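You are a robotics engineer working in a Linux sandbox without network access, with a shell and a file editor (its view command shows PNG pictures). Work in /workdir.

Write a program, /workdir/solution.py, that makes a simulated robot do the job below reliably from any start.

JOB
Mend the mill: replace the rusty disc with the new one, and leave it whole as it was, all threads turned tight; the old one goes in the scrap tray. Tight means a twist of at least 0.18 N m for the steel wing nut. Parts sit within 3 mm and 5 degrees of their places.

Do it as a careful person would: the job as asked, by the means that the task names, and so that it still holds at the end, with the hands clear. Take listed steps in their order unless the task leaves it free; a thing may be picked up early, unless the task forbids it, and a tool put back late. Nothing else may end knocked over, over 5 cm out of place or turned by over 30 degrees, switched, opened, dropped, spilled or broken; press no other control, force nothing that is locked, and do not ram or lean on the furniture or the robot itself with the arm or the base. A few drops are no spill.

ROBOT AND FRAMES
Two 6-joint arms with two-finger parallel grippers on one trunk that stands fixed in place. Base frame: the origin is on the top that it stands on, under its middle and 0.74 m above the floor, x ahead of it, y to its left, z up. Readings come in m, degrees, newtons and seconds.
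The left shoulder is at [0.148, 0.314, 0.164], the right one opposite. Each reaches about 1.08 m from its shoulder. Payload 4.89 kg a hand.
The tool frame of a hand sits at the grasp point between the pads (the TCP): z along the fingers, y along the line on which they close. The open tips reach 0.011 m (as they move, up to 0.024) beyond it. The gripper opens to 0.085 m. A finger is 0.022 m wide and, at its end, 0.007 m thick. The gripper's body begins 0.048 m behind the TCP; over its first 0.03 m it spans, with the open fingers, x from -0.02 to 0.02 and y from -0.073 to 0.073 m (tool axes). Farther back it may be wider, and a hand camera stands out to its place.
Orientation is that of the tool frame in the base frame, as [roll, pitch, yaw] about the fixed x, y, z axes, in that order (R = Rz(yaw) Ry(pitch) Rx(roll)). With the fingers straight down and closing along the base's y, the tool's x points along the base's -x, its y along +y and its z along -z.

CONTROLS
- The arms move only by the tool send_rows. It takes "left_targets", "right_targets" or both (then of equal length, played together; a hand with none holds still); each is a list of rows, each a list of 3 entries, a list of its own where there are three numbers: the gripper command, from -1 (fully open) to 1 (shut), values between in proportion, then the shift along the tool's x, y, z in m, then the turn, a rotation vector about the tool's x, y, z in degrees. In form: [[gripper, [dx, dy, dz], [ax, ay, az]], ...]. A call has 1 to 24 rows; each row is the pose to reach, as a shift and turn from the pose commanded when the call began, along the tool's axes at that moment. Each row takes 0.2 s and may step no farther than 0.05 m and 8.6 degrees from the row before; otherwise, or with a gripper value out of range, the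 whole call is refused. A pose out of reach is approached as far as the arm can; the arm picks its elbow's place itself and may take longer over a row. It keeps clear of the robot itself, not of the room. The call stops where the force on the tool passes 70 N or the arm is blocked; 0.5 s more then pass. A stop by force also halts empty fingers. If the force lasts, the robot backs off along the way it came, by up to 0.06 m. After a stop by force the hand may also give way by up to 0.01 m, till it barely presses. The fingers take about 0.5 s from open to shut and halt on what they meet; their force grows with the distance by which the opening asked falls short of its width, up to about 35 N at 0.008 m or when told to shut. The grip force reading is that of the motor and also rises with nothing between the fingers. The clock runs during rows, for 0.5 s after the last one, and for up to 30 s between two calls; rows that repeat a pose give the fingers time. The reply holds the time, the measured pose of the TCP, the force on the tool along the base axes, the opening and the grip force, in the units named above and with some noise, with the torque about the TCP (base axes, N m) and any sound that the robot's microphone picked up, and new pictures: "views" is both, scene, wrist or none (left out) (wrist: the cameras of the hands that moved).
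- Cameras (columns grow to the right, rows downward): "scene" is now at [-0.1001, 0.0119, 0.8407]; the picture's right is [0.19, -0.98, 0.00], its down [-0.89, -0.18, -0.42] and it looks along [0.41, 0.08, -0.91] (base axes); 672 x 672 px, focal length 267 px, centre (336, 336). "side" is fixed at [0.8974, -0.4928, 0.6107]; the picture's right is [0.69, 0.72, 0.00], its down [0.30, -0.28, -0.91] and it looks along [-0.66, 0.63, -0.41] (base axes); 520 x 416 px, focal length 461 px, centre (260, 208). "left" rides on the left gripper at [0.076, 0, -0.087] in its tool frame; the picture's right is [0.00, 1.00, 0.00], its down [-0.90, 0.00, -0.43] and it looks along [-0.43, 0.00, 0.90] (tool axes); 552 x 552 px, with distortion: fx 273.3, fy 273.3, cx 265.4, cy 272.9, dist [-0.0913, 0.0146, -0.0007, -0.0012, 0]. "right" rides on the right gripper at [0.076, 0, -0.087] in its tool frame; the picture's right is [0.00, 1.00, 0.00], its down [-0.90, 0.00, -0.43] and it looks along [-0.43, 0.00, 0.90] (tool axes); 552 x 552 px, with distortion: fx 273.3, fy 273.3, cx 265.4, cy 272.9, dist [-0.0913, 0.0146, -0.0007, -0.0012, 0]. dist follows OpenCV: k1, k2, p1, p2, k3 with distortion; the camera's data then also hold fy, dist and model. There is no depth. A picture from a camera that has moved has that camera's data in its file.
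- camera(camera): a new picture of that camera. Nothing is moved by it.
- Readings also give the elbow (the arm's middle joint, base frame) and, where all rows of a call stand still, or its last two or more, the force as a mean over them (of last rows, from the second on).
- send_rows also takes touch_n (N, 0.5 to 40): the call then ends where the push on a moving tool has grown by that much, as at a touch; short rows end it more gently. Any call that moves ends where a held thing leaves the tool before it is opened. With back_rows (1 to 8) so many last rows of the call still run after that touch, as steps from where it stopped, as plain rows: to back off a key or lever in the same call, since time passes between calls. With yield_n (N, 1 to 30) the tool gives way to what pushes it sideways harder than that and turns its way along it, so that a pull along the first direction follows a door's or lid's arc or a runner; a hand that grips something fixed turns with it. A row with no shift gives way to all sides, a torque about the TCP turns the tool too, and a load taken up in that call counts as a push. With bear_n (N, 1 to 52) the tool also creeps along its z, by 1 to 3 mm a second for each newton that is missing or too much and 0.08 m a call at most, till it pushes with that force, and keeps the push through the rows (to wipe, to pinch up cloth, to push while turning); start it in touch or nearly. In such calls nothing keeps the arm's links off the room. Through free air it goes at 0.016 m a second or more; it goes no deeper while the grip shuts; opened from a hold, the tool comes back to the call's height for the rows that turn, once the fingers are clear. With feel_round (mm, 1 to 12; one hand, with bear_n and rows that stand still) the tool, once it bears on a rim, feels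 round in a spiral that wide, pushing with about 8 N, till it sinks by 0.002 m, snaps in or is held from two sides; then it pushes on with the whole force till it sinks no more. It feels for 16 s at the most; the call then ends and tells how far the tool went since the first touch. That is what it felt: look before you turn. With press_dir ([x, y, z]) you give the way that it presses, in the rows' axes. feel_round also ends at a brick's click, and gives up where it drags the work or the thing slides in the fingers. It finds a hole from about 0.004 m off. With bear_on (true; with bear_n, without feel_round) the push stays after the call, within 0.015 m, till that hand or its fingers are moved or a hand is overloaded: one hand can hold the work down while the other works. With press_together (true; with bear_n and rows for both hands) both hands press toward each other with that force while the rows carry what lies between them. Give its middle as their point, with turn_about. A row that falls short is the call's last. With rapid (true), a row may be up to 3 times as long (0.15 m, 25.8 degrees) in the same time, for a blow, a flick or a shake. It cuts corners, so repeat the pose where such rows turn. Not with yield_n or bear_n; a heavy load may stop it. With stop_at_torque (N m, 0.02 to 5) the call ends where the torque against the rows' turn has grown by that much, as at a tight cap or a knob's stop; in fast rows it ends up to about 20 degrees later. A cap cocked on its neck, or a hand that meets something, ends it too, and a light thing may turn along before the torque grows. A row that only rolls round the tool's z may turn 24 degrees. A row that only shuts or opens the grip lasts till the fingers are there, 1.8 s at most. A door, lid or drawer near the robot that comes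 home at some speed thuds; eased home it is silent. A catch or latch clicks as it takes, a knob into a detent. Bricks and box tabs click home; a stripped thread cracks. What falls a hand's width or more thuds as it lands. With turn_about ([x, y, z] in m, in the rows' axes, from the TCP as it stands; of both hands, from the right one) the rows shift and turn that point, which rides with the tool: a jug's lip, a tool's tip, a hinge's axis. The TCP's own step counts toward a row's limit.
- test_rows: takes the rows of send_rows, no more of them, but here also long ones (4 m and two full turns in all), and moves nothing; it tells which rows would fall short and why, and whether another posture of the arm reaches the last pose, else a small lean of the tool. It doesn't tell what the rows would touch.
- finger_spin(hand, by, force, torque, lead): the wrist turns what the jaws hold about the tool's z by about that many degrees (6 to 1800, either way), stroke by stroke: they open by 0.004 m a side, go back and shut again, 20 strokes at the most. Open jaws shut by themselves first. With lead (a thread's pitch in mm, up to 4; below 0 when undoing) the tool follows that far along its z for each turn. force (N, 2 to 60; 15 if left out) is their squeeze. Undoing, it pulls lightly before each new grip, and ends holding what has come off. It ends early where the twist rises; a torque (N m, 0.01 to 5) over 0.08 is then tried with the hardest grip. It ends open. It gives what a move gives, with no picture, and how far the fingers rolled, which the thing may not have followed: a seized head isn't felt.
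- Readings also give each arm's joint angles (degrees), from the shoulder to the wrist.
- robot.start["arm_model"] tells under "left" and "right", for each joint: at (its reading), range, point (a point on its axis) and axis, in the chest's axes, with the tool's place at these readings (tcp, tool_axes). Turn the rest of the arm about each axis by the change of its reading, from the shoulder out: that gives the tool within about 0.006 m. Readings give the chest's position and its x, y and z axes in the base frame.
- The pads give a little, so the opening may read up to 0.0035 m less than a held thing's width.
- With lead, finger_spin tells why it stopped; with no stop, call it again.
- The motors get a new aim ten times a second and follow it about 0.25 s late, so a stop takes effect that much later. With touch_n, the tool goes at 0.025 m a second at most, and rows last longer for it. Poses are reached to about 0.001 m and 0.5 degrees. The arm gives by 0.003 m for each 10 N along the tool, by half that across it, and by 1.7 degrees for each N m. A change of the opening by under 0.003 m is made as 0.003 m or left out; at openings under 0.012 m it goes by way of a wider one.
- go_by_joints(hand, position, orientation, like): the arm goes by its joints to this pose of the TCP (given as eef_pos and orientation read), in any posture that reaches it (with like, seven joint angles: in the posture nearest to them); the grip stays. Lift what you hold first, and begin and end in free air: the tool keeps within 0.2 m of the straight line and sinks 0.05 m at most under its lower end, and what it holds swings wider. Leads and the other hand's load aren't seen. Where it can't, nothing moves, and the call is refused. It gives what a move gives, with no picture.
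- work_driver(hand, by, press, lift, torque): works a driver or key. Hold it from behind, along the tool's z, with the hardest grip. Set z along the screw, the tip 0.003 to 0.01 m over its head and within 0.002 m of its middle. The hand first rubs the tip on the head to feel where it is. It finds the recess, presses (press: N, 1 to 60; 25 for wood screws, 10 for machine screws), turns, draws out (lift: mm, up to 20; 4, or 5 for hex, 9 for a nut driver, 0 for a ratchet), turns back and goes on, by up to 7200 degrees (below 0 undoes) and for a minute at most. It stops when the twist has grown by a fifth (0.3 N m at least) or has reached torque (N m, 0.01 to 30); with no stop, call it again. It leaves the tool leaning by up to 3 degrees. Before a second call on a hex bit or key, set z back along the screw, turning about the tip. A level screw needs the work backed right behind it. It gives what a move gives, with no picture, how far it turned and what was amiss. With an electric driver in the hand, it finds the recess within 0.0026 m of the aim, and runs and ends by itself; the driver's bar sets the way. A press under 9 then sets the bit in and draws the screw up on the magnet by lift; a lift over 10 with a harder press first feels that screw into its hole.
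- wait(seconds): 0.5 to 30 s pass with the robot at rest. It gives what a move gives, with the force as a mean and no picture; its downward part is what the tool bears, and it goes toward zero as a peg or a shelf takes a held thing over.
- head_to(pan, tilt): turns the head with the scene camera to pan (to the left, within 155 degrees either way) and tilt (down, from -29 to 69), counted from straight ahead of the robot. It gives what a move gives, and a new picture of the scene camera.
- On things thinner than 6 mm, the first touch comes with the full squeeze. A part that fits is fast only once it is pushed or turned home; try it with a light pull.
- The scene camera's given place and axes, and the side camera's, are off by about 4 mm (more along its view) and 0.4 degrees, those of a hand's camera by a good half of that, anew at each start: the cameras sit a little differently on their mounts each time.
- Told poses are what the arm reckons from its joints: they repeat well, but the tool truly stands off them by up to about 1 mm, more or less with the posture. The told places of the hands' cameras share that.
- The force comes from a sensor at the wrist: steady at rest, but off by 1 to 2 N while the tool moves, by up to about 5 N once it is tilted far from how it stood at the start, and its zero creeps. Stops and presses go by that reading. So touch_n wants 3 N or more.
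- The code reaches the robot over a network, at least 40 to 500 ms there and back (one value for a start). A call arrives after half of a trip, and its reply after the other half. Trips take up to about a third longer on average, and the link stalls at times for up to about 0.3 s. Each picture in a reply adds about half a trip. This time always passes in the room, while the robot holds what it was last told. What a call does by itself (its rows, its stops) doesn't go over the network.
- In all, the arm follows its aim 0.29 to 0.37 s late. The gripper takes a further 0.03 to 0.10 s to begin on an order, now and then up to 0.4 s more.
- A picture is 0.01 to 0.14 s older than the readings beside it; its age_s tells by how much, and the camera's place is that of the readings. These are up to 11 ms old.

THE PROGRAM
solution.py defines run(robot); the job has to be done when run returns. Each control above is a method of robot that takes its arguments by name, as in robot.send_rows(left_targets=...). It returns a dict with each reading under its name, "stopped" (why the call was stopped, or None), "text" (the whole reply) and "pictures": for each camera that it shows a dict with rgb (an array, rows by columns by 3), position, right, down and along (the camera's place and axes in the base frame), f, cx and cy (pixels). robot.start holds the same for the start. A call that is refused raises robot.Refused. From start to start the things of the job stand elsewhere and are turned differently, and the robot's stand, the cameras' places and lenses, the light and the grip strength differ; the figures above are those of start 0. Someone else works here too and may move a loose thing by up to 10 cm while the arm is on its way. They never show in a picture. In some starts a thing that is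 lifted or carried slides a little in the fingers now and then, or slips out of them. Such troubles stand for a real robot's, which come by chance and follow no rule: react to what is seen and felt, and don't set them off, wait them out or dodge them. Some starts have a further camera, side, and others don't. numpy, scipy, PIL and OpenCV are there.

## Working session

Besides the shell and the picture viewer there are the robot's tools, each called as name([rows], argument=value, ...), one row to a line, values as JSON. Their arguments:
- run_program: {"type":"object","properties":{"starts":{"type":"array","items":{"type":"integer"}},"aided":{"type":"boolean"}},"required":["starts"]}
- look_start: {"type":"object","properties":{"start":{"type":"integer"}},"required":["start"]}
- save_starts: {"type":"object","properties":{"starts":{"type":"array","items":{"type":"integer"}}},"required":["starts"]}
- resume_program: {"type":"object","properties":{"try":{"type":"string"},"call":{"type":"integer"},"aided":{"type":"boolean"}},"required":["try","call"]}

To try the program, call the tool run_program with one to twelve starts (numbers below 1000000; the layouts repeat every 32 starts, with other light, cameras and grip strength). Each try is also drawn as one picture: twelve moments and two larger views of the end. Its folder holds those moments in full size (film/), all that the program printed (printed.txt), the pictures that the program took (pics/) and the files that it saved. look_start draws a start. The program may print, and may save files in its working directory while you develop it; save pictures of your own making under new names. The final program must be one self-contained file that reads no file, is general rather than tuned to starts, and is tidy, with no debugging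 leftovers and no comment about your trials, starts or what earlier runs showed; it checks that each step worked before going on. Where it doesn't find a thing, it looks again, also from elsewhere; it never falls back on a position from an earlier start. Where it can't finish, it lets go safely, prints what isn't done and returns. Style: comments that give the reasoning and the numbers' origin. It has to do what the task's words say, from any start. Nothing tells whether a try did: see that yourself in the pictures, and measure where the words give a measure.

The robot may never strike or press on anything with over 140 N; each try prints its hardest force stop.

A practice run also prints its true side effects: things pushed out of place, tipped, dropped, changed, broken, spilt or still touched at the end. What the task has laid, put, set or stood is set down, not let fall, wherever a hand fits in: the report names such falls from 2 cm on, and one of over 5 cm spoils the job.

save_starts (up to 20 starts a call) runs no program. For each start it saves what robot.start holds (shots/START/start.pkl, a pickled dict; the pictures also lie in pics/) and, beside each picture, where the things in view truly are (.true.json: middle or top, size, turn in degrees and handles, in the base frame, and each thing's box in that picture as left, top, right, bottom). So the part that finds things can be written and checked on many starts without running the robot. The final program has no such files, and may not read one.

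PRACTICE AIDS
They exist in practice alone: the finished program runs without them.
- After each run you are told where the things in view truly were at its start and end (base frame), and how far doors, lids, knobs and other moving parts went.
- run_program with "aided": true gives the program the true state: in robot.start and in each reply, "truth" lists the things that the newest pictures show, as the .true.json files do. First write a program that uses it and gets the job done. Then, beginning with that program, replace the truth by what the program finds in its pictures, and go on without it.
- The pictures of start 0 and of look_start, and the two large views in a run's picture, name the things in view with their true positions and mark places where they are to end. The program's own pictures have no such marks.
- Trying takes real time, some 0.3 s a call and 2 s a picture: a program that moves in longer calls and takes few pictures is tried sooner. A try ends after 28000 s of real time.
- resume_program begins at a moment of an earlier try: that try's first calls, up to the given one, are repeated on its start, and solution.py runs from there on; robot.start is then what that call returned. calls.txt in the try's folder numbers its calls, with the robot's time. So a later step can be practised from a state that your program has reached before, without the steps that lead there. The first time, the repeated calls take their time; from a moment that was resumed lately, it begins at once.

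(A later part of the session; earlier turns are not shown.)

```bash
cd /workdir && cat src/6_job.py
```

```text
# ---------------------------------------------------------------- the job
# The camera post stands right before the mill, so no hand can face a nut squarely. A hand
# from above turns it like a pawl instead: one open finger pushes the upper wing over, the other
# pushes it down and round, half a turn for each loop. The points (mm from the stud: the second
# finger's inner face across, the tips up) come from a plane contact model and leave 3 mm of
# play all round; the third number is how far from upright the wing has been pushed by then.
PAWL_WIDTH = 0.034
STROKES = ([(-10.5, -14, -25), (-15, 0, -25), (-18, 5, -25), (-21, 9, -25), (-25, 10, -20),
            (-33, 12, 15), (-42, 10, 48), (-48, 7, 68), (-50, 8, 70)],
           [(-46, 11, 70), (-28, 13.5, 70), (-10, 14.5, 70), (-7, 11, 70), (-11, 2, 92),
            (-10.5, -10, 140), (-9, -17, 155)])
FIRST_FREE = (3, 2)           # the point of each stroke that can be reached straight from above
TIGHT = 0.30                  # N m: well over the 0.18 asked, as the reading is good to 0.05


def backed(tool, by):
    return tool @ shift(z=-by)


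def raised(tool, by):
    return shift(z=by) @ tool


class Job:
    def __init__(self, robot):
        self.link = Link(robot)
        self.things = self.link.things
        self.eyes = Eyes(self.link)
        self.hand = self.mill = None
        self.holds = {}                                # part -> the tool's pose in its frame
        self.seats = {}                                # part -> its frame where it came off the mill
        self.spots = {}                                # part -> its frame where it was stood
        self.slide = 0.0                               # how far the yoke is out

    def on_mill(self, side, out, lean=0):
        return self.mill @ shift(0, side * STUD, out) @ turn(Z, lean)

    @property
    def outward(self):
        return self.mill[:3, 2]

    # ---- getting ready

    def prepare(self):
        self.hand = self.eyes.survey()
        self.mill = self.eyes.mill
        self.things["mill"], self.things["yoke"] = mill_solids(self.mill), yoke_solids(self.mill, 0)
        self.things["rusty disc"] = DISC.solids(self.on_mill(0, DISC_HOME))
        for side in (-1, 1):
            self.things[f"nut {side}"] = NUT.solids(self.on_mill(side, 0))

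    # ---- holding things

    def reach(self, tool, opening, name, by=0.04):
        """Bring the open fingers round a part, along their length."""
        hand = self.hand
        hand.travel(backed(tool, by), opening)
        if hand.line(tool, 0.01, touch_n=8):
            hand.line(backed(tool, by))
            raise Trouble(f"the fingers met something on their way to the {name}")

    def clasp(self, gauge, name):
        """Shut the fingers on something that thick, and let the arm follow it sideways."""
        hand = self.hand
        hand.grip(0)
        if abs(hand.width - gauge) > 0.002 + gauge / 10:
            raise Trouble(f"the fingers missed the {name}")
        hand.line(hand.aim @ shift(y=(inverse(hand.aim) @ hand.pose)[1, 3]))

    def lower(self, tool, name):
        """Set what is held down until it is felt to stand; tool is where that is expected."""
        hand = self.hand
        hand.line(raised(tool, 0.007))
        if not hand.line(raised(tool, -0.008), 0.8 * MM, touch_n=3.5):
            raise Trouble(f"the {name} wasn't felt to stand")

    def let_go(self, opening):
        self.hand.load = None
        self.hand.grip(opening)

    def free_spots(self, kind):
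        """Frames on the bare table close to its front edge, x towards the edge.

        With a part upright in the side hold the camera is below the table's top, so it has
        to hang beyond the edge, which allows 90 mm at most.
        """
        edge, solids = self.eyes.edge, [s for name, group in self.things.items() if name != "room" for s in group]
        solids += post_solids() + [hand.arm.foot() for hand in self.link.hands.values()]
        spots = [edge @ shift(-inset, along, 0) for inset in (0.09, 0.075, 0.06) for along in np.arange(-0.5, 0.51, 0.02)]
        places = np.array([spot[:3, 3] for spot in spots]) + Z * 0.01
        gaps = np.min([solid(places) for solid in solids], 0)
        return [spot @ turn(Z, yaw) for spot, gap in zip(spots, gaps) if gap > kind.radius + 0.025
                for yaw in (0, -15, 15, -30, 30)]

    def spot_cost(self, spot):
        """Spots are filled from the robot's middle outwards, and as far from the edge as can be."""
        return 0.03 * abs(spot[1, 3]) + 0.1 * (inverse(self.eyes.edge) @ spot)[0, 3]

    def stand(self, name, kind, hold, spot):
        """Carry a part to a spot and leave it standing there."""
        hand, tool = self.hand, spot @ hold
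        hand.travel(raised(tool, 0.03))
        self.lower(tool, name)
        self.spots[name] = hand.aim @ inverse(hold)
        self.let_go(kind.opening)
        hand.line(backed(hand.aim, 0.045))
        self.things[name] = kind.solids(spot)

    def take(self, name, kind):
        """Take a part from the spot where it was stood, in its side hold."""
        hand, hold = self.hand, self.holds[name]
        self.reach(self.spots[name] @ hold, kind.opening, name, 0.045)
        self.clasp(kind.gauge, name)
        del self.things[name]
        hand.load = kind.load(hold)
        hand.move(Z * 0.03, 0.01)

    def push_on(self, home, name):
        """Push what is held onto its stud or shaft, until the tool is at home."""
        hand = self.hand

        def short():
            return (hand.pose[:3, 3] - home[:3, 3]) @ self.outward
        hand.line(pose(-0.004 * self.outward) @ home, 1.5 * MM, touch_n=6)
        if short() > 0.003:
            hand.send([hand.aim] * 3, bear_n=8, feel_round=4, press_dir=(-self.outward @ hand.aim[:3, :3]).tolist())
        if short() > 0.003:
            raise Trouble(f"the {name} didn't go on")

    # ---- the nuts

    def pawl(self, side, way, lean, out, points):
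        """Tool poses for points of the strokes; way is 1 to undo, and the nut is so far out."""
        frame = self.on_mill(side, out, lean)
        tool = side_hold(90, 0.0215, tip_reach(0) - tip_reach(PAWL_WIDTH))
        return [frame @ shift(up * MM, -way * (across * MM + PAWL_WIDTH / 2), 0) @ tool for across, up, _ in points]

    def pawl_lean(self, side, way):
        """The lean about the stud that keeps the loop best clear of knob and post."""
        def poses(lean):
            loop = [p for out in (0, THREAD) for p in self.pawl(side, way, lean, out, STROKES[0] + STROKES[1])]
            return loop + [backed(loop[-1], 0.06)]
        return self.hand.best([(lean,) for lean in range(-30, 31, 5)], poses, lambda lean: abs(lean) * 0.0001,
                              "turn a nut", width=PAWL_WIDTH, without=[f"nut {side}"])[0]

    def enter_pawl(self, side, way, lean, out, wings):
        """Lower the fingers beside wings that stand at that angle; tells which stroke is next."""
        stroke = int((way * (wings - lean) + 30) % 180 > 100)
        entry = self.pawl(side, way, lean, out, STROKES[stroke])[FIRST_FREE[stroke]]
        self.reach(entry, PAWL_WIDTH, "nut", 0.03)
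        return stroke

    def undo_nut(self, side):
        hand, name = self.hand, f"nut {side}"

        def poses(tilt, lean, depth):
            hold = side_hold(tilt, NUT.pad_height, depth)
            on, off = (self.on_mill(side, out, lean) @ hold for out in (THREAD, NUT_OFF))
            return [backed(on, 0.04), on, off, backed(off, 0.04)]
        options = list(product((75, 79, 83), range(-45, 46, 5), (0.017, 0.012, 0.007)))
        tilt, slant, depth = hand.best(options, poses,
                                       lambda tilt, lean, depth: abs(lean) * 0.00008 + tilt * 0.0004 - depth * 0.4,
                                       "take a nut off", width=[NUT.opening] * 2 + [NUT.gauge] * 2, without=[name])
        lean = self.pawl_lean(side, 1)
        stroke = self.enter_pawl(side, 1, lean, 0, 0)
        points = STROKES[stroke][FIRST_FREE[stroke]:] + STROKES[1 - stroke]
        if hand.send(self.pawl(side, 1, lean, 0, points), touch_n=25):
            raise Trouble("a nut doesn't turn")
        loop = STROKES[stroke] + STROKES[1 - stroke]
        rows = [p for count in range(1, 13) for p in self.pawl(side, 1, lean, min(count * 0.0005, THREAD), loop)]
        # The last loop leaves the wings just short of the pinch, which so turns the nut on, not back.
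        angles = [angle + 180 * (stroke and index >= len(STROKES[1])) for index, (_, _, angle) in enumerate(loop)]
        end = angles[0] + (slant - lean - 10 - angles[0]) % 180
        points = [point for point, angle in zip(loop, angles) if angle <= end]
        points.append([np.interp(end, angles, values) for values in zip(*loop)])
        hand.send(rows + self.pawl(side, 1, lean, THREAD, points))
        hand.line(backed(hand.aim, 0.045))

        hold = self.holds[name] = side_hold(tilt, NUT.pad_height, depth)
        self.reach(self.on_mill(side, THREAD, slant) @ hold, NUT.opening, "nut")
        self.clasp(NUT.gauge, "nut")
        self.seats[name] = hand.aim @ inverse(hold)
        del self.things[name]
        hand.load = NUT.load(hold)
        if hand.move(self.outward * (NUT_OFF - THREAD), 3 * MM, touch_n=10):
            raise Trouble("a nut is still on its thread")
        hand.line(backed(hand.aim, 0.04))
        spot, = hand.best([(spot,) for spot in self.free_spots(NUT)],
                          lambda spot: [raised(spot @ hold, 0.03), spot @ hold, backed(spot @ hold, 0.045)],
                          self.spot_cost, "stand a nut", width=NUT.opening)
        self.stand(name, NUT, hold, spot)

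    def fit_nut(self, side):
        hand, name = self.hand, f"nut {side}"
        self.take(name, NUT)
        # It was pinched while it hung on the stud, half of its 2 mm of play too low.
        home = raised(self.seats[name] @ self.holds[name], 0.0007)
        before = pose(self.outward * (NUT_OFF - THREAD)) @ home
        hand.travel(backed(before, 0.04))
        hand.line(before)
        self.push_on(home, "nut")
        self.let_go(PAWL_WIDTH)
        hand.line(backed(hand.aim, 0.04))
        self.things[name] = NUT.solids(self.on_mill(side, THREAD))

    def tighten_nut(self, side):
        hand, name = self.hand, f"nut {side}"
        lean, stud = self.pawl_lean(side, -1), self.on_mill(side, 0)[:3, 3]
        first = self.enter_pawl(side, -1, lean, THREAD, twist(inverse(self.mill) @ self.seats[name])[2])
        rest = hand.wrench()

        def twist_felt():
            force, torque = (now - then for now, then in zip(hand.wrench(), rest))
            return (torque + np.cross(hand.pose[:3, 3] - stud, force)) @ self.outward, norm(force)

        # 24 strokes run the nut down its thread; a few more allow for a late start of the thread.
        for count in range(32):
            stroke = (first + count) % 2
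            points = STROKES[stroke][0 if count else FIRST_FREE[stroke]:]
            rows = self.pawl(side, -1, lean, max(THREAD - count * 0.00025, 0), points)
            if not hand.send(rows, touch_n=10):
                continue
            # Resistance: go on a millimetre at a time, and read the twist about the stud.
            way = [p for a, b in zip(rows, rows[1:]) for p in straight(a, b, MM)]
            at = int(np.argmin([norm(p[:3, 3] - hand.aim[:3, 3]) for p in way]))
            for index in range(at, len(way)):
                hand.send([way[index]])
                torque, force = twist_felt()
                if torque > TIGHT or force > 50:
                    hand.send(way[max(index - 9, 0):index][::-3])
                    hand.line(backed(hand.aim, 0.045))
                    if torque < TIGHT or count < 18:
                        raise Trouble("a nut jams before it is down")
                    self.things[name] = NUT.solids(self.on_mill(side, 0))
                    return
        hand.line(backed(hand.aim, 0.045))
        raise Trouble("a nut doesn't come tight")

    # ---- the yoke and the discs

    def slide_yoke(self, goal):
        """Slide the yoke along its studs by a sleeve, between the bar and the disc."""
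        hand = self.hand

        def tool(side, tilt, lean, slide):
            return self.on_mill(side, slide, lean) @ side_hold(tilt, -0.024, 0.011)

        def poses(*grasp):
            return [backed(tool(*grasp, self.slide), 0.04), tool(*grasp, self.slide),
                    tool(*grasp, goal), backed(tool(*grasp, goal), 0.04)]
        grasp = hand.best([(side, tilt, lean) for side in (-1, 1) for tilt in (75, 85) for lean in (-15, 0, 15)],
                          poses, lambda side, tilt, lean: abs(lean) * 0.0002 + (85 - tilt) * 0.0001,
                          "slide the yoke", width=0.03, without=["yoke"])
        self.reach(tool(*grasp, self.slide), 0.03, "yoke")
        self.clasp(0.0155, "yoke")
        start, beyond = hand.pose[:3, 3], 0.003 if goal == 0 else 0
        hand.move(self.outward * (goal - beyond - self.slide), 3 * MM, touch_n=10)
        self.slide += (hand.pose[:3, 3] - start) @ self.outward
        self.things["yoke"] = yoke_solids(self.mill, self.slide)
        self.let_go(0.03)
        hand.line(backed(hand.aim, 0.04))
        if abs(self.slide - goal) > 0.0025:
            raise Trouble("the yoke sticks on its studs")

    def draw_disc(self):
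        hand = self.hand

        def poses(tilt, lean, depth):
            hold = side_hold(tilt, DISC.pad_height, depth)
            home, off = (self.on_mill(0, DISC_HOME + out, lean) @ hold for out in (0, DISC_OUT))
            return [backed(home, 0.04), home, off, raised(off, 0.03), raised(off, 0.06)]
        options = list(product(range(66, 79, 2), range(-24, 25, 4), (0.013, 0.009)))
        tilt, lean, depth = hand.best(options, poses,
                                      lambda tilt, lean, depth: abs(lean) * 0.0001 + tilt * 0.0002 - depth * 0.4,
                                      "draw the disc", width=[DISC.opening] * 2 + [DISC.gauge] * 3, without=["rusty disc"])
        hold = self.holds["new disc"] = side_hold(tilt, DISC.pad_height, depth)
        self.reach(self.on_mill(0, DISC_HOME, lean) @ hold, DISC.opening, "rusty disc")
        self.clasp(DISC.gauge, "rusty disc")
        self.seats["new disc"] = hand.aim @ inverse(hold)
        del self.things["rusty disc"]
        hand.load = DISC.load(hold)
        if hand.move(self.outward * DISC_OUT, 4 * MM, touch_n=15) or hand.move(Z * 0.06, 5 * MM, touch_n=10):
            raise Trouble("the rusty disc doesn't come free")

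    def scrap_disc(self):
        """Lay the rusty disc in the tray: rim first, as the camera keeps it from lying flat."""
        hand, hold = self.hand, self.holds["new disc"]
        tray = self.eyes.tray

        def tool(yaw, tip):
            rim = tray @ shift(z=TRAY_FLOOR) @ turn(Z, yaw) @ shift(x=-DISC.radius)
            return rim @ turn(Y, -tip) @ shift(x=DISC.radius) @ hold

        def poses(*how):
            return [raised(tool(*how), 0.04), tool(*how), backed(tool(*how), 0.05)]
        how = hand.best([(yaw, tip) for yaw in range(0, 360, 10) for tip in range(5, 31, 5)], poses,
                        lambda yaw, tip: tip * 0.0006, "reach into the tray", width=DISC.opening)
        hand.travel(poses(*how)[0])
        self.lower(tool(*how), "rusty disc")
        self.let_go(DISC.opening)
        hand.line(backed(hand.aim, 0.05))
        self.things["rusty disc"] = DISC.solids(tray @ shift(z=TRAY_FLOOR))

    def fetch(self, name, kind):
        """Move a part from where it stands to a spot where the side hold can take it."""
        hand, place = self.hand, self.eyes.find(name)
        final = self.holds.get(name, side_hold(78, kind.pad_height, kind.pad_depth))

        def top_hold(tilt, flip):
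            return side_hold(tilt, 0.03, 0.014) @ turn(Z, flip)

        def poses(yaw, *how):
            tool = place @ turn(Z, yaw) @ top_hold(*how)
            return [backed(tool, 0.05), tool, raised(tool, 0.02)]
        yaw, *how = hand.best([(yaw, tilt, flip) for yaw in range(0, 360, 15) for tilt in (0, 15, 30, 45) for flip in (0, 180)],
                              poses, lambda yaw, tilt, flip: tilt * 0.0002, f"pick up the {name}", width=0.055, without=[name])
        hold = top_hold(*how)
        self.reach(poses(yaw, *how)[1], 0.055, name, 0.05)
        self.clasp(kind.gauge, name)
        del self.things[name]
        hand.load = kind.load(hold)
        hand.move(Z * 0.02, 0.01)

        # Each pinch centres the hub one way; set crosswise, the two centre it both ways.
        def both(spot, cross):
            first, second = spot @ turn(Z, cross) @ hold, spot @ final
            return [raised(first, 0.03), first, backed(first, 0.045)], [backed(second, 0.045), second, raised(second, 0.03)]
        options = [(spot, cross) for spot in self.free_spots(kind) for cross in (-90, 90)]
        fine = hand.gaps([both(*option)[0] for option in options], width=kind.opening) > 0.004
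        spot, cross = hand.best([o for o, ok in zip(options, fine) if ok], lambda *o: both(*o)[1],
                                lambda spot, cross: self.spot_cost(spot), f"stand the {name}", width=kind.opening)
        self.stand(name, kind, turn(Z, cross) @ hold, spot)
        self.spots[name] = spot

    def fit_disc(self):
        hand = self.hand
        self.take("new disc", DISC)
        home = self.seats["new disc"] @ self.holds["new disc"]
        before = pose(self.outward * DISC_OUT) @ home
        hand.travel(raised(before, 0.06))
        if hand.line(before, 5 * MM, touch_n=6):
            raise Trouble("the new disc doesn't go in before the shaft")
        self.push_on(home, "new disc")
        self.let_go(DISC.opening)
        hand.line(backed(hand.aim, 0.04))
        self.things["new disc"] = DISC.solids(self.on_mill(0, DISC_HOME))

    def steps(self):
        return [("prepare", self.prepare), ("fetch", lambda: self.fetch("new disc", DISC)),
                ("undo 1", lambda: self.undo_nut(1)), ("undo -1", lambda: self.undo_nut(-1)),
                ("yoke out", lambda: self.slide_yoke(YOKE_OUT)),
                ("draw", self.draw_disc), ("scrap", self.scrap_disc),
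                ("fit disc", self.fit_disc),
                ("yoke in", lambda: self.slide_yoke(0)),
                ("fit 1", lambda: self.fit_nut(1)), ("tighten 1", lambda: self.tighten_nut(1)),
                ("fit -1", lambda: self.fit_nut(-1)), ("tighten -1", lambda: self.tighten_nut(-1))]
```

```bash
cd /workdir && cat x_truth.py x_log.py x_run.py x_mock.py mock.py t_why.py vis.py mont.py build.sh tab.py; ls runs | tail -30; ls shots | head -80; nproc; free -g
```

```text
# stand-in for the vision module, from the truth
LAY={}
class Eyes:
    def __init__(s,link): s.link=link
    def survey(s):
        link=s.link;T=TRUTH(link)
        yk=T['mill yoke'];f=1 if abs(yk['yaw'])<90 else -1
        s.mill=mill_pose(0.1+f*0.024,yk['centre'][1],0 if f>0 else 180)
        s.edge=pose((0.1+f*0.2,yk['centre'][1],0))@turn(Z,0 if f>0 else 180)
        e=s.edge
        link.things['room']=[box(e,(-.7,-.6,-.12),(0,.6,0)),box(e,(-1,-2,-1),(-.71,2,2)),box(e,(-1,-1,-1),(2,-.635,2)),box(e,(-1,.6,-1),(0,2,.06)),box(e,(-1,.8,-1),(0,2,.3)),box(e,(-1,.6,-1),(-.35,2,.3))]
        if WALL2: link.things['room'].append(box(e,(-1,.635,-1),(2,1,2)))
        t=T['nix scrap'];s.tray=pose((*t['top'][:2],0))@turn(Z,t['yaw']);link.things['tray']=tray_solids(s.tray)
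        l=T['leaflet'];link.things['leaflet']=[box(pose((*l['centre'][:2],0))@turn(Z,l['yaw']),(-.22,-.105,0),(.22,.105,.28))]
        s.disc=pose((*T['new disc']['centre'][:2],0));link.things['new disc']=DISC.solids(s.disc)
        link.things["mill"], link.things["yoke"] = mill_solids(s.mill), yoke_solids(s.mill, 0)
        hand=link.hands['right' if f<0 else 'left'];idle=hand.other
        opts=[(idle.arm.tools([a,b,c,d,125,90])[0],a,b) for a in range(-90,121,15) for b in(0,-15) for c in(30,) for d in (120,)]
        out=lambda p,a,b:-0.01*(np.array([-np.sin(np.radians(a)),0,0])@s.mill[:3,2])+abs(b)*1e-5
        goal,a,b=idle.best(opts,lambda p,a,b:[p],out,'park')
        idle.travel(goal)
        return hand
    def find(s,name): return s.disc
# development logging (never part of the final file)
import traceback,time
np.set_printoptions(precision=1,suppress=True,linewidth=200)
def tlist(d):
    t=d.get('truth') or []
    return t.get('things',[]) if isinstance(t,dict) else t
def tshow(d,keys=('nut','disc','yoke')):
    return ' '.join('%s%s/%s/%s'%(x['name'].split()[-1][0] if 'disc' not in x['name'] else x['name'][0].upper(),[round(v*1e3) for v in x['centre']],x.get('tilt'),round(1e3*(x['foot_top_z'][1]-x['foot_top_z'][0]))) for x in tlist(d) if any(k in x['name'] for k in keys)).replace(', ',',')
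_call=Link.call
NCALL=[0]
def call(s,control,**k):
    d=_call(s,control,**k);NCALL[0]+=1
    why=d.get('stopped') or ''
    if 'out of reach' in d['text']: why+=str([l for l in d['text'].split('\n') if 'out of reach' in l])
    snd=[l for l in d['text'].split('\n') if 'sound' in l.lower() or 'hear' in l.lower()]
    if why or snd:
        h='left' if 'left_targets' in k else 'right'
        print('    #%d'%NCALL[0],d['time_s'],why.replace('the force on the tool ','').split(';')[0][11:170].replace('changed by as much as was asked','touch'),snd or '',np.array(d[h+'_eef_pos'])*1e3,d[h+'_wrist_force'],d[h+'_width'])
    return d
Link.call=call
def wrap(cls,name):
    f=getattr(cls,name)
    def g(s,*a,**k):
        r=f(s,*a,**k);d=s.link.latest;h=getattr(s,'hand',None)
        print('  ',name,[x for x in a if isinstance(x,(str,int))],'#%d'%NCALL[0],d['time_s'],'w %.1f'%(h.width*1e3) if h else '',h.reading('wrist_force') if h else '',tshow(d),flush=True);return r
    setattr(cls,name,g)
for n in('clasp','let_go','push_on'): wrap(Job,n)
_best=Hand.best
def best(s,options,way,cost,purpose,**w):
    o=_best(s,options,way,cost,purpose,**w)
    print('   best',purpose,[int(x if abs(x)>=1 else x*1e3) if np.ndim(x)==0 else (x[:3,3]*1e3).round().tolist() for x in o],'gap %.0f'%(s.gaps([way(*o)],**w)[0]*1e3));return o
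Hand.best=best
_wr=Hand.wrench
def wrench(s):
    F,T=_wr(s);print('      wrench',np.array(s.pose[:3,3])*1e3,F,(T*100));return F,T
Hand.wrench=wrench
WALL2=0
def TRUTH(link):
    T={t['name']:t for t in tlist(link.robot.start) if 'nut' not in t['name']}
    if T['mill yoke']['centre'][0]>0.1: T['leaflet']={'centre':[-.204,-.198,0],'yaw':90}
    T.setdefault('leaflet',{'centre':[.4,.25,0],'yaw':90})
    return T
def run(robot):
    job=Job(robot)
    for name,f in job.steps():
        try: f()
        except Exception as e:
            print('FAIL',name,repr(e));traceback.print_exc(limit=-3);robot.camera(camera='scene');robot.camera(camera=job.hand.name);return
        print('DONE',name,'#%d'%NCALL[0],job.link.latest['time_s'],tshow(job.link.latest),flush=True)
import sys,time,pickle,numpy as np,mock
src=''.join(open('src/'+f).read() for f in('1_base.py','2_arm.py','3_hand.py','4_world.py'))+open('x_truth.py').read()+open('src/6_job.py').read()
ns={};exec(src,ns);ns['WALL2']=int(sys.argv[1])
def alltruth(n):
    T={}
    for m in (n+32*k for k in (0,1,2,3,4,5)): T={**mock.truths(m),**T}
    if n%32==0: T['leaflet']={'centre':[-.204,-.198,0],'yaw':90}
    T.setdefault('leaflet',{'centre':[.4,.25,0],'yaw':90});T.setdefault('nix scrap',{'top':[.08,.22,0],'yaw':90})
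    return T
H,J=ns['Hand'],ns['Job']
ob=H.best
def best(s,options,way,cost,purpose,**w):
    o=ob(s,options,way,cost,purpose,**w);g=s.gaps([way(*o)],**w)[0]
    LOG.append(purpose.split()[0]+':'+','.join(str(int(x if abs(x)>=1 else x*1e3)) if np.ndim(x)==0 else '(%.2f %.2f)'%tuple(x[:2,3]) for x in o)+'|%.0f'%(g*1e3));return o
H.best=best
J.clasp=lambda s,g,n:(s.hand.grip(g),setattr(s.hand,'opening',g))
J.lower=lambda s,t,n:s.hand.line(t)
def tn(s,side):
    lean=s.pawl_lean(side,-1);s.enter_pawl(side,-1,lean,.006,0);s.hand.line(ns['backed'](s.hand.aim,.045))
J.tighten_nut=tn
def po(s,home,n): s.hand.line(home)
J.push_on=po
if __name__=='__main__':
  for n in map(int,sys.argv[2:]):
    T=alltruth(n)
    if any(k not in T for k in('mill yoke','nix scrap','leaflet','new disc')): print(n,'no truth',list(T));continue
    ns['TRUTH']=lambda l:T;LOG=[];t=time.time();m=mock.Mock(n,ns);job=J(m)
    for name,f in job.steps():
        try: f()
        except ns['Trouble'] as e:
            if 'sticks' in str(e): continue
            LOG.append(f'\n   FAIL {name}: {e}');break
    print(n,T['mill yoke']['centre'][1],'t',int(m.t),'cpu',int(time.time()-t),' '.join(LOG),flush=True)
"""Kinematic stand-in for the robot, for checking plans offline."""
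import pickle,glob,json,numpy as np
from scipy.spatial.transform import Rotation as Rot
def truths(s):
    th={}
    for f in sorted(glob.glob(f'/workdir/shots/{s}/pics/*.true.json')):
        for t in json.load(open(f))['things']:
            if 'nut' not in t['name']: th[t['name']]=t
    return th
class Mock:
    class Refused(Exception): pass
    def __init__(s,n,ns):
        s.start=pickle.load(open(f'/workdir/shots/{n}/start.pkl','rb'));s.d=dict(s.start);s.ns=ns;s.t=0;s.calls=0
        s.arm={h:ns['Arm'](s.start,h) for h in('left','right')}
        s.T={h:ns['pose'](s.d[h+'_eef_pos'],Rot.from_euler('xyz',s.d[h+'_orientation'],degrees=True).as_matrix()) for h in s.arm}
    def send_rows(s,**k):
        s.d=dict(s.d);s.calls+=1
        for h in s.arm:
            rows=k.get(h+'_targets')
            if not rows: continue
            assert len(rows)<=24
            T0=s.T[h];prev=T0
            for g,p,r in rows:
                T=T0@s.ns['pose'](p,Rot.from_rotvec(np.radians(r)).as_matrix());D=np.linalg.inv(prev)@T
                if np.linalg.norm(D[:3,3])>.05 or np.linalg.norm(s.ns['twist'](D))>8.6: raise s.Refused('step')
                prev=T
            s.T[h]=T;s.t+=.2*len(rows)+.9
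            lim=s.arm[h].limits.copy();s.arm[h].limits=lim+[-4,4];q=s.arm[h].solve(T)[0];s.arm[h].limits=lim
            s.d[h+'_eef_pos']=T[:3,3].tolist();s.d[h+'_orientation']=Rot.from_matrix(T[:3,:3]).as_euler('xyz',degrees=True).tolist()
            s.d[h+'_joint angles']=np.insert(q,2,0).tolist();s.d[h+'_width']=(1-g)*.0425
        s.d['time_s']=round(s.t,1);s.d['stopped']=None;s.d['text']='';return s.d
    def test_rows(s,**k): return {'text':''}
    def camera(s,**k): return s.d
if __name__=='__main__':
    import sys,time
    ns={};exec(open('/workdir/solution.py').read(),ns)
    for n in sys.argv[1:]:
        t=time.time();m=Mock(int(n),ns);ns['run'](m);print('start',n,'robot s',m.t,'calls',m.calls,'cpu',round(time.time()-t,1))
import sys;sys.argv=['',0]
from x_mock import *
globals().update({k:v for k,v in ns.items() if not k.startswith('__')})
import x_mock
def setup(n):
    T=alltruth(n);ns['TRUTH']=lambda l:T;x_mock.LOG=[];job=J(mock.Mock(n,ns));job.prepare();return job
def why(job,P,width,without=()):
    h=job.hand;q=h.arm.solve(P)
    if np.isnan(q).any():
        lim=h.arm.limits.copy();h.arm.limits=np.array([[-180,180]]*6)+lim.mean(1)[:,None];q=h.arm.solve(P);h.arm.limits=lim
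        return 'IK '+str(q[0].round())
    b=gripper_balls(width);r={'self':h.arm.room(q,b,[],[])[0]}
    for i,s in enumerate(post_solids()): r[f'post{i}']=h.arm.room(q,b,[s],[])[0]
    r['other']=h.arm.room(q,b,h.other.arm.solids(h.other.joints,.085),[])[0]
    for k,v in job.things.items():
        if k not in without:
            for i,s in enumerate(v): r[f'{k}{i}']=h.arm.room(q,b,[],[s])[0]
    k=min(r,key=r.get);return f'{k} {r[k]*1e3:.0f}'
if __name__=='__main__':
  job=setup(3);hold=side_hold(75,.0225,.017)
  for y in (-.1,-.15,-.2,-.25,-.3,-.4,.1):
    print(y,[why(job,pose((-.01,y,0))@turn(Z,180+yaw)@hold,.044) for yaw in(-45,-30,-15,0,15,30)])
  job=setup(17)
  for tilt in(75,83,88):
   for lean in range(-45,46,15):
    hold=side_hold(tilt,.0225,.017);print(tilt,lean,[why(job,p,.044,['nut 1']) for p in(backed(job.on_mill(1,.006,lean)@hold,.04),job.on_mill(1,.006,lean)@hold,job.on_mill(1,.018,lean)@hold)])
  print(job.on_mill(1,0)[:3,3])
import numpy as np, json, cv2, glob
from PIL import Image, ImageDraw
def load(f):
    c=json.load(open(f[:-4]+'.json'))
    for k in('position','right','down','along'): c[k]=np.array(c[k],float)
    c['rgb']=np.array(Image.open(f).convert('RGB'));return c
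def proj(c,P):
    Q=np.asarray(P,float)-c['position'];z=Q@c['along'];x=Q@c['right']/z;y=Q@c['down']/z
    if 'dist' in c:
        k1,k2,p1,p2,k3=c['dist'];r=x*x+y*y;f=1+k1*r+k2*r*r
        x,y=x*f+2*p1*x*y+p2*(r+2*x*x),y*f+p1*(r+2*y*y)+2*p2*x*y
    return np.stack([c['cx']+c['f']*x,c['cy']+c['f']*y],-1)
def rect(c,o,u,v,ur,vr,s=6,grid=10):
    """plane o+a*u+b*v, a,b in mm; b upwards"""
    a=np.arange(ur[0]*s,ur[1]*s)/s;b=np.arange(vr[1]*s,vr[0]*s,-1)/s
    A,B=np.meshgrid(a,b);P=np.array(o)+A[...,None]*np.array(u)/1e3+B[...,None]*np.array(v)/1e3
    m=(proj(c,P)-0.5).astype(np.float32)
    im=cv2.remap(c['rgb'],m[...,0],m[...,1],cv2.INTER_CUBIC)
    I=Image.fromarray(im);d=ImageDraw.Draw(I,'RGBA')
    for g in range(int(np.ceil(ur[0]/grid))*grid,ur[1],grid):
        x=(g-ur[0])*s;d.line([x,0,x,I.height],fill=(0,255,255,70));d.text((x+2,2),str(g),fill=(0,255,255))
    for g in range(int(np.ceil(vr[0]/grid))*grid,vr[1],grid):
        y=(vr[1]-g)*s;d.line([0,y,I.width,y],fill=(0,255,255,70));d.text((2,y+1),str(g),fill=(0,255,255))
    return I
def hcat(ims,cols=None):
    cols=cols or len(ims);w=max(i.width for i in ims);h=max(i.height for i in ims)
    M=Image.new('RGB',(w*cols,h*((len(ims)+cols-1)//cols)))
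    for k,i in enumerate(ims): M.paste(i,(k%cols*w,k//cols*h))
    return M
import sys
from PIL import Image, ImageDraw
def mont(files,out,cols,w,labels=None):
    ims=[Image.open(f).convert('RGB') for f in files]
    h=max(int(i.height*w/i.width) for i in ims)
    rows=(len(ims)+cols-1)//cols
    M=Image.new('RGB',(cols*w,rows*h))
    for k,i in enumerate(ims):
        i=i.resize((w,int(i.height*w/i.width)),Image.LANCZOS)
        ImageDraw.Draw(i).text((3,3),labels[k] if labels else files[k][-28:],fill=(0,255,0))
        M.paste(i,((k%cols)*w,(k//cols)*h))
    M.save(out)
if __name__=='__main__':
    mont(sys.argv[4:],sys.argv[1],int(sys.argv[2]),int(sys.argv[3]))
#!/bin/bash
# build.sh [extra files]: concatenates the modules into solution.py
cd /workdir; cat "$@" > solution.py; python3 -m py_compile solution.py && wc -l solution.py
import pickle, json, glob, sys, numpy as np
for s in map(int,sys.argv[1:]):
    d=pickle.load(open(f'shots/{s}/start.pkl','rb'))
    th={}
    for f in sorted(glob.glob(f'shots/{s}/pics/*.true.json')):
        for t in json.load(open(f))['things']:
            th[t['name']]=t
    p=d['pictures']['scene']
    g=lambda n:(th[n].get('centre',th[n].get('top'))[:2],th[n].get('yaw')) if n in th else None
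    print(s,s%32,'side' in d['pictures'],d.get('head pan, tilt'),'cam',np.round(p['position'],2),int(p['f']),'yoke',g('mill yoke'),'new',g('new disc')and g('new disc')[0],'tray',g('nix scrap'),'leaf',g('leaflet'),d['pictures']['right']['rgb'].shape[0],d['pictures']['right']['f'])
010_start0
010_start32
010_start7
011_start0
011_start32
012_start7
012_start9
013_start0
014_start0
015_start0
016_start0
017_start0
018_start0
019_start0
020_start0
021_start0
022_start7
023_start7
024_start0
024_start1
024_start11
024_start13
024_start17
024_start19
024_start2
024_start26
024_start3
024_start5
024_start7
024_start8
0
1
10
1000
1001
1002
11
12
123456
128
13
14
15
16
160
17
18
19
2
20
21
22
23
24
25
26
27
28
29
3
30
31
32
33
34
38
4
4321
5
50003
50004
51
6
64
65
7
777777
8
83
9
96
999999
2
               total        used        free      shared  buff/cache   available
Mem:               3           0           3           0           0           3
Swap:              0           0           0
```

View /workdir/start0/pics/000_scene.png

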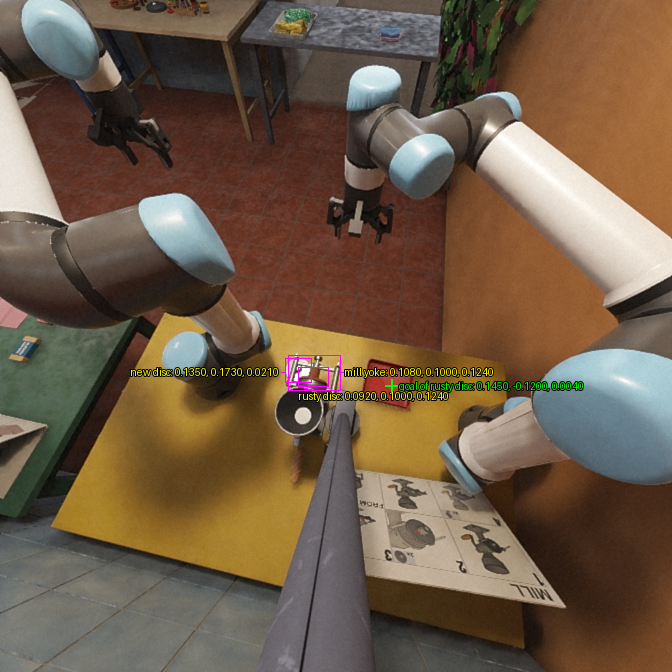

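```bash
cd /workdir && grep -n "DONE\|FAIL" runs/024_start26/printed.txt | cut -c1-200; sed -n '/DONE fit 1/,$p' runs/024_start26/printed.txt | cut -c1-170 | head -120
```

```text
2:DONE prepare #2 6.0 N[312,-107,21]/0/42 y[92,0,124]/90/25 n[66,-60,125]/90/36 n[66,60,125]/90/36 R[108,0,124]/90/84
8:DONE fetch #14 34.6 N[-10,-119,21]/0/42 y[92,0,124]/90/25 n[66,-60,125]/90/36 n[66,60,125]/90/36 R[108,0,124]/90/84
15:DONE undo 1 #40 122.7 N[-10,-119,21]/0/42 y[93,0,124]/90/25 n[66,-60,125]/90/36 n[-10,-219,10]/0/20 R[108,0,124]/90/84
22:DONE undo -1 #67 211.1 N[-10,-119,21]/0/42 y[92,0,124]/90/25 n[-8,-300,10]/0/20 n[-10,-219,10]/0/20 R[108,0,124]/90/84
26:DONE yoke out #75 229.8 N[-10,-119,21]/0/42 y[57,0,124]/93/29 n[-8,-300,10]/0/20 n[-10,-219,10]/0/20 R[108,0,124]/90/84
29:DONE draw #82 245.0 N[-10,-119,21]/0/42 y[57,0,124]/93/29 n[-8,-300,10]/0/20 n[-10,-219,10]/0/20 R[75,0,184]/90/87
33:DONE scrap #89 262.8 N[-10,-119,21]/0/42 y[57,0,124]/93/29 n[-8,-300,10]/0/20 n[-10,-219,10]/0/20 R[35,171,25]/0/42
38:DONE fit disc #104 316.2 N[108,0,124]/90/93 y[57,0,124]/93/29 n[-8,-300,10]/0/20 n[-10,-219,10]/0/20 R[35,171,25]/0/42
43:DONE yoke in #112 329.9 N[108,0,124]/90/93 y[92,0,124]/90/25 n[-8,-300,10]/0/20 n[-10,-219,10]/0/20 R[35,171,25]/0/42
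48:DONE fit 1 #126 365.6 N[108,0,124]/90/93 y[92,0,124]/90/25 n[-8,-300,10]/0/20 n[60,60,125]/90/38 R[35,171,25]/0/42
60:DONE tighten 1 #172 479.4 N[108,0,124]/90/93 y[93,0,124]/90/25 n[-8,-300,10]/0/20 n[66,60,125]/90/38 R[35,171,25]/0/42
66:DONE fit -1 #186 515.3 N[108,0,124]/90/93 y[93,0,124]/90/25 n[60,-60,125]/90/38 n[66,60,125]/90/38 R[35,171,25]/0/42
133:DONE tighten -1 #341 759.6 N[108,0,124]/90/93 y[93,0,124]/90/25 n[66,-60,125]/90/38 n[66,60,125]/90/38 R[35,171,25]/0/42
DONE fit 1 #126 365.6 N[108,0,124]/90/93 y[92,0,124]/90/25 n[-8,-300,10]/0/20 n[60,60,125]/90/38 R[35,171,25]/0/42
   best turn a nut [15] gap 7
      wrench [ 48.5  65.  157. ] [-0.3 -0.5 -1.3] [-1. -2.  4.]
    #154 458.4 row 7 (right hand): touch  [ 54.6  55.4 162.6] [0.0, -0.3, -1.6] 0.0338
      wrench [ 54.7  55.5 162.6] [-0.1 -0.6 -1.5] [-1. -3.  1.]
      wrench [ 54.5  54.6 163.6] [-0.4 -0.2 -1.5] [-6. -7.  1.]
      wrench [ 54.4  54.  163.6] [ 0.3  2.3 -2.1] [-7. -5.  0.]
      wrench [ 54.3  53.9 163.4] [ 0.8  3.2 -2.4] [ 2. -6.  0.]
      wrench [ 54.5  53.4 163.4] [-1.4  6.8 -3.3] [ 2. -2.  6.]
      wrench [ 54.5  53.2 163.4] [-1.6  7.5 -3.9] [ 6. -4.  7.]
      wrench [ 54.4  52.5 163.6] [-1.  10.1 -4.3] [11. -5.  9.]
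      wrench [ 54.4  52.2 163.7] [-1.  10.9 -4.8] [10. -4.  8.]
DONE tighten 1 #172 479.4 N[108,0,124]/90/93 y[93,0,124]/90/25 n[-8,-300,10]/0/20 n[66,60,125]/90/38 R[35,171,25]/0/42
   clasp ['nut -1'] #178 497.2 w 4.2 [6.8 0.7 0. ] N[108,0,124]/90/93 y[93,0,124]/90/25 n[-9,-300,10]/1/20 n[66,60,125]/90/38 R[35,171,25]/0/42
    #183 508.5 row 3 (right hand): touch  [ 36.9 -60.8 131.7] [0.5, 0.7, 0.0] 0.0042
    #184 512.8 row 3 (right hand): it sank and bears again, or is held from two sides  [ 45.5 -61.3 133.2] [0.3, 0.1, 0.0] 0.0042
   push_on ['nut'] #184 512.8 w 4.2 [0.3 0.1 0. ] N[108,0,124]/90/93 y[93,0,124]/90/25 n[60,-60,125]/90/38 n[66,60,125]/90/38 R[35,171,25]/0/42
   let_go [] #185 513.9 w 33.8 [ 0.5  0.5 -0.4] N[108,0,124]/90/93 y[93,0,124]/90/25 n[60,-60,125]/90/38 n[66,60,125]/90/38 R[35,171,25]/0/42
DONE fit -1 #186 515.3 N[108,0,124]/90/93 y[93,0,124]/90/25 n[60,-60,125]/90/38 n[66,60,125]/90/38 R[35,171,25]/0/42
   best turn a nut [0] gap 7
      wrench [ 48.  -64.  156.7] [-0.8 -0.2 -0.9] [ -1. -14.   3.]
    #215 609.0 row 8 (right hand): touch  [ 54.3 -80.1 159.7] [-0.5, -0.5, -1.1] 0.0338
      wrench [ 54.4 -79.6 161. ] [-0.7 -0.3 -0.9] [  3. -13.   2.]
      wrench [ 54.  -80.2 160.4] [-0.3 -0.5 -0.7] [ 3. -6.  1.]
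      wrench [ 53.9 -80.8 160.4] [-0.8 -0.5 -0.8] [  4. -12.   1.]
      wrench [ 54.7 -81.5 160.4] [-1.3  2.2 -0.2] [  9. -10.   4.]
      wrench [ 54.6 -81.7 160.3] [-0.4  2.6  1.1] [ 14. -12.   2.]
      wrench [ 54.5 -82.3 160.4] [0.7 5.1 0.8] [ 19. -10.   2.]
      wrench [ 54.6 -82.6 160.6] [0.4 7.  0.5] [ 19. -11.   4.]
      wrench [ 54.6 -83.  160.4] [-1.8  8.4  2.1] [30. -7.  9.]
      wrench [ 54.8 -83.4 160.5] [-1.8  9.   2.1] [30. -6. 10.]
      wrench [ 54.8 -83.9 160.3] [-1.4 11.6  0.8] [ 33. -11.   9.]
      wrench [ 54.7 -84.2 160.1] [-1.6 11.5  3.6] [ 39. -11.  10.]
      wrench [ 54.8 -85.  159.9] [-0.7 13.5  2.5] [ 41. -14.   9.]
      wrench [ 54.6 -85.5 159.8] [-0.6 14.5  2.6] [ 44. -13.  10.]
      wrench [ 54.7 -86.8 160.2] [ 0.3 15.2  3.9] [47. -9. 11.]
      wrench [ 54.7 -87.  160.2] [ 0.2 14.5  3.7] [ 45. -12.  11.]
      wrench [ 54.7 -87.8 161. ] [-0.4 14.3  3.8] [ 41. -10.  12.]
      wrench [ 54.8 -88.5 161.2] [-0.5 14.4  5. ] [44. -9. 14.]
    #250 651.2 row 5 (right hand): touch  [ 54.2 -51.4 162.1] [0.2, -3.4, 1.0] 0.0346
      wrench [ 54.3 -50.9 161.8] [-1.6 -5.3  3.4] [-24.  -8.  -5.]
      wrench [ 54.3 -50.5 161.7] [-3.2 -7.7  6. ] [-32. -15.  -8.]
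      wrench [ 54.2 -50.3 161.6] [-0.1 -9.3  6.6] [-35. -19.  -4.]
      wrench [ 54.1 -49.9 161.6] [ -0.3 -10.    9.1] [-40. -21.  -5.]
      wrench [ 54.2 -49.8 161.6] [-3.6 -9.8 12. ] [-47. -16. -11.]
      wrench [ 54.2 -49.8 161.6] [-3.8 -9.7 12. ] [-49. -17. -11.]
      wrench [ 54.2 -49.9 161.6] [-3.5 -7.9 14.4] [-48. -17.  -9.]
      wrench [ 54.2 -49.9 161.6] [-3.9 -7.7 16.8] [-51. -20.  -9.]
      wrench [ 54.3 -50.3 161.3] [-2.9 -6.3 18.9] [-50. -20.  -6.]
      wrench [ 54.5 -51.  160.8] [-2.3 -6.4 20.9] [-63. -18.  -6.]
      wrench [ 54.8 -51.6 160.6] [-2.4 -6.6 21. ] [-64. -16.  -6.]
      wrench [ 54.8 -51.4 160.3] [-0.6 -8.7 21.8] [-71. -19.  -4.]
      wrench [ 54.6 -51.9 159.9] [ 0.1 -7.6 23.9] [-72. -20.  -2.]
      wrench [ 54.7 -54.1 150. ] [ 0.8 -9.3  2.4] [-13. -16.   0.]
      wrench [ 54.7 -53.8 149.2] [ 0.3 -9.3  2.8] [-13. -13.  -1.]
      wrench [ 54.4 -54.  148.6] [ 0.2 -9.3  2.5] [-14. -14.  -1.]
      wrench [ 54.3 -54.  148. ] [ 0.4 -9.3  2.3] [-15. -12.  -2.]
      wrench [ 54.1 -53.9 146.4] [ 0.  -8.8  2.1] [-12. -13.  -2.]
      wrench [ 54.5 -54.1 145.7] [-1.5 -8.5  1.8] [-13. -13.  -3.]
      wrench [ 54.5 -53.8 144.7] [ 0.1 -8.9  2. ] [ -8. -15.  -2.]
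      wrench [ 54.5 -54.  143.8] [-1.4 -7.9  1.8] [ -8. -13.  -2.]
      wrench [ 54.4 -53.9 142.9] [ 0.1 -8.3  1.8] [-10. -14.  -1.]
      wrench [ 54.4 -53.7 141.9] [-1.1 -7.8  1.8] [-7. -9. -2.]
      wrench [ 54.2 -53.6 141.3] [ 0.5 -9.   1.7] [-1. -9. -2.]
      wrench [ 54.8 -53.6 140.2] [-1.2 -8.5  1.5] [-3. -9. -4.]
      wrench [ 54.1 -53.4 139.7] [ 0.  -9.4  2. ] [ -2. -11.  -3.]
      wrench [ 54.4 -53.4 138.9] [-1.5 -8.5  2.1] [-11. -12.  -4.]
      wrench [ 54.3 -53.4 138.1] [-0.1 -9.6  2.6] [ -6. -14.  -4.]
      wrench [ 54.5 -53.2 136.8] [ 0.3 -9.5  2.2] [ -4. -12.  -4.]
      wrench [ 54.1 -53.1 135.9] [ 0.4 -9.4  2.5] [ -5. -10.  -2.]
      wrench [ 54.6 -53.2 135.1] [-1.4 -8.5  2. ] [ -3. -12.  -4.]
      wrench [ 54.2 -52.9 134.2] [ 0.4 -8.6  2.3] [-11. -10.  -1.]
      wrench [ 54.4 -53.  133.4] [-1.5 -8.   1.9] [ -8. -16.  -3.]
      wrench [ 54.2 -52.9 132.7] [ 0.2 -8.4  2.2] [-10. -13.  -1.]
      wrench [ 54.3 -52.4 131.2] [ -2.5 -10.7   2.4] [ -6. -17.  -7.]
    #321 734.9 row 9 (right hand): touch  [ 54.6 -83.4 159.2] [-0.2, 2.4, 0.8] 0.0346
      wrench [ 54.6 -83.4 159.2] [0.2 2.6 1.1] [ 5. -6.  5.]
      wrench [ 54.5 -83.6 159.1] [0.6 3.8 1.9] [ 8. -7.  5.]
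      wrench [ 54.5 -84.  158.9] [1.3 6.8 1. ] [ 11. -10.   5.]
      wrench [ 54.6 -84.3 158.9] [-1.4  8.   1.4] [16. -5. 10.]
      wrench [ 54.5 -84.9 158.7] [-1.3 10.4  3.3] [26. -8. 11.]
      wrench [ 54.5 -85.2 158.6] [-1.1 11.1  3.5] [30. -5. 12.]
      wrench [ 54.7 -85.6 158.8] [-0.3 14.   3.3] [33. -7. 12.]
      wrench [ 54.7 -85.9 158.7] [-0.8 14.1  5.4] [ 37. -10.  13.]
      wrench [ 54.7 -86.2 158.7] [-1.4 15.   5.7] [ 33. -13.  12.]
DONE tighten -1 #341 759.6 N[108,0,124]/90/93 y[93,0,124]/90/25 n[66,-60,125]/90/38 n[66,60,125]/90/38 R[35,171,25]/0/42
```

```bash
cd /workdir && for s in 0 3 1 7 17 19 5; do echo "== $s"; grep -B3 "FAIL" runs/024_start$s/printed.txt | cut -c1-420; done; ls runs/024_start1; tail -5 runs/024_start1/calls.txt | cut -c1-300
```

```text
== 0
   best park [[194.0, -503.0, 1101.0], -30, -15] gap 13
    #2 9.6 d out of reach, approached as far as the arm can: row 15 (row 15: the arm would meet the robot's body  [ 350.2 -474.2 1055.2] [8.8, -4.4, -0.1] 0.0851
FAIL prepare Trouble('a pose was out of reach')
--
  File "solution.py", line 1001, in run
    print('FAIL',name,repr(e));traceback.print_exc(limit=-3);robot.camera(camera='scene');robot.camera(camera=job.hand.name);return
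== 3
DONE undo -1 #68 229.2 N[-10,-121,21]/0/42 y[92,100,124]/90/25 n[-25,-280,10]/0/20 n[-10,-221,10]/0/20 R[108,100,124]/90/84
   best slide the yoke [1, 85, 15] gap 7
    #70 244.5 d out of reach, approached as far as the arm can: row 18 (row 18: the arm would meet the robot's body  [   2.7 -244.5 1064.4] [-4.2, 0.6, -4.7] 0.0288
FAIL yoke out Trouble('a pose was out of reach')
== 1
DONE prepare #1 5.6 N[109,-244,21]/0/42 y[92,0,124]/90/25 n[66,-60,125]/90/36 n[66,60,125]/90/36 R[108,0,124]/90/84
   best pick up the new disc [15, 15, 0] gap 18
    #5 16.5 d out of reach, approached as far as the arm can: row 4 (row 4: the arm would meet the robot's body  [ 115.4 -242.1   55.8] [-0.3, 0.0, 1.7] 0.0551
FAIL fetch Trouble('a pose was out of reach')
== 7
DONE prepare #2 5.9 N[175,-233,21]/0/42 y[92,0,124]/90/25 n[66,-60,125]/90/36 n[66,60,125]/90/36 R[108,0,124]/90/84
   best pick up the new disc [0, 0, 0] gap 13
    #5 14.8 d out of reach, approached as far as the arm can: row 4 (row 4: the arm would meet the robot's body  [ 175.  -233.1   58.9] [0.2, -0.6, -0.1] 0.0552
FAIL fetch Trouble('a pose was out of reach')
== 17
   clasp ['nut'] #62 210.8 w 4.0 [-0.1  1.6  0.8] N[-11,-151,21]/0/42 y[92,-50,124]/90/25 n[60,-110,125]/91/36 n[-10,-250,10]/0/20 R[108,-50,124]/90/84
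   best stand a nut [[-10.0, -330.0, 0.0]] gap 8
    #66 222.1 d out of reach, approached as far as the arm can: row 7 (row 7: the arm would meet the robot's body  [ -23.7 -326.6   53.9] [0.6, 6.8, -1.5] 0.004
FAIL undo -1 Trouble('a pose was out of reach')
== 19
   best take a nut off [75, -45, 7] gap 3
   best turn a nut [-10] gap 5
    #57 193.0 d out of reach, approached as far as the arm can: row 12 (row 12: the arm would meet the robot's body  [ 32.8 -42.6 171.9] [0.7, -1.0, -0.2] 0.032
FAIL undo -1 Trouble('a pose was out of reach')
== 5
DONE scrap #82 251.7 N[-10,-120,21]/0/42 y[56,0,124]/93/29 n[-10,-300,10]/0/20 n[-10,-220,10]/0/20 R[73,183,25]/0/42
   clasp ['new disc'] #88 270.5 w 27.5 [-0.1 -0.4  1.6] N[-10,-120,21]/0/42 y[56,0,124]/93/29 n[-10,-300,10]/0/20 n[-10,-220,10]/0/20 R[73,183,25]/0/42
    #92 284.8 d out of reach, approached as far as the arm can: row 12 (row 12: the arm would meet the robot's body  [ 65.2  -3.2 138.5] [0.7, -0.7, -3.1] 0.0275
FAIL fit disc Trouble('a pose was out of reach')
calls.txt
film
film.png
pics
printed.txt
solution.py
3 13.1 s send_rows
4 14.2 s send_rows
5 16.5 s send_rows
6 16.7 s camera
7 17.1 s camera
```

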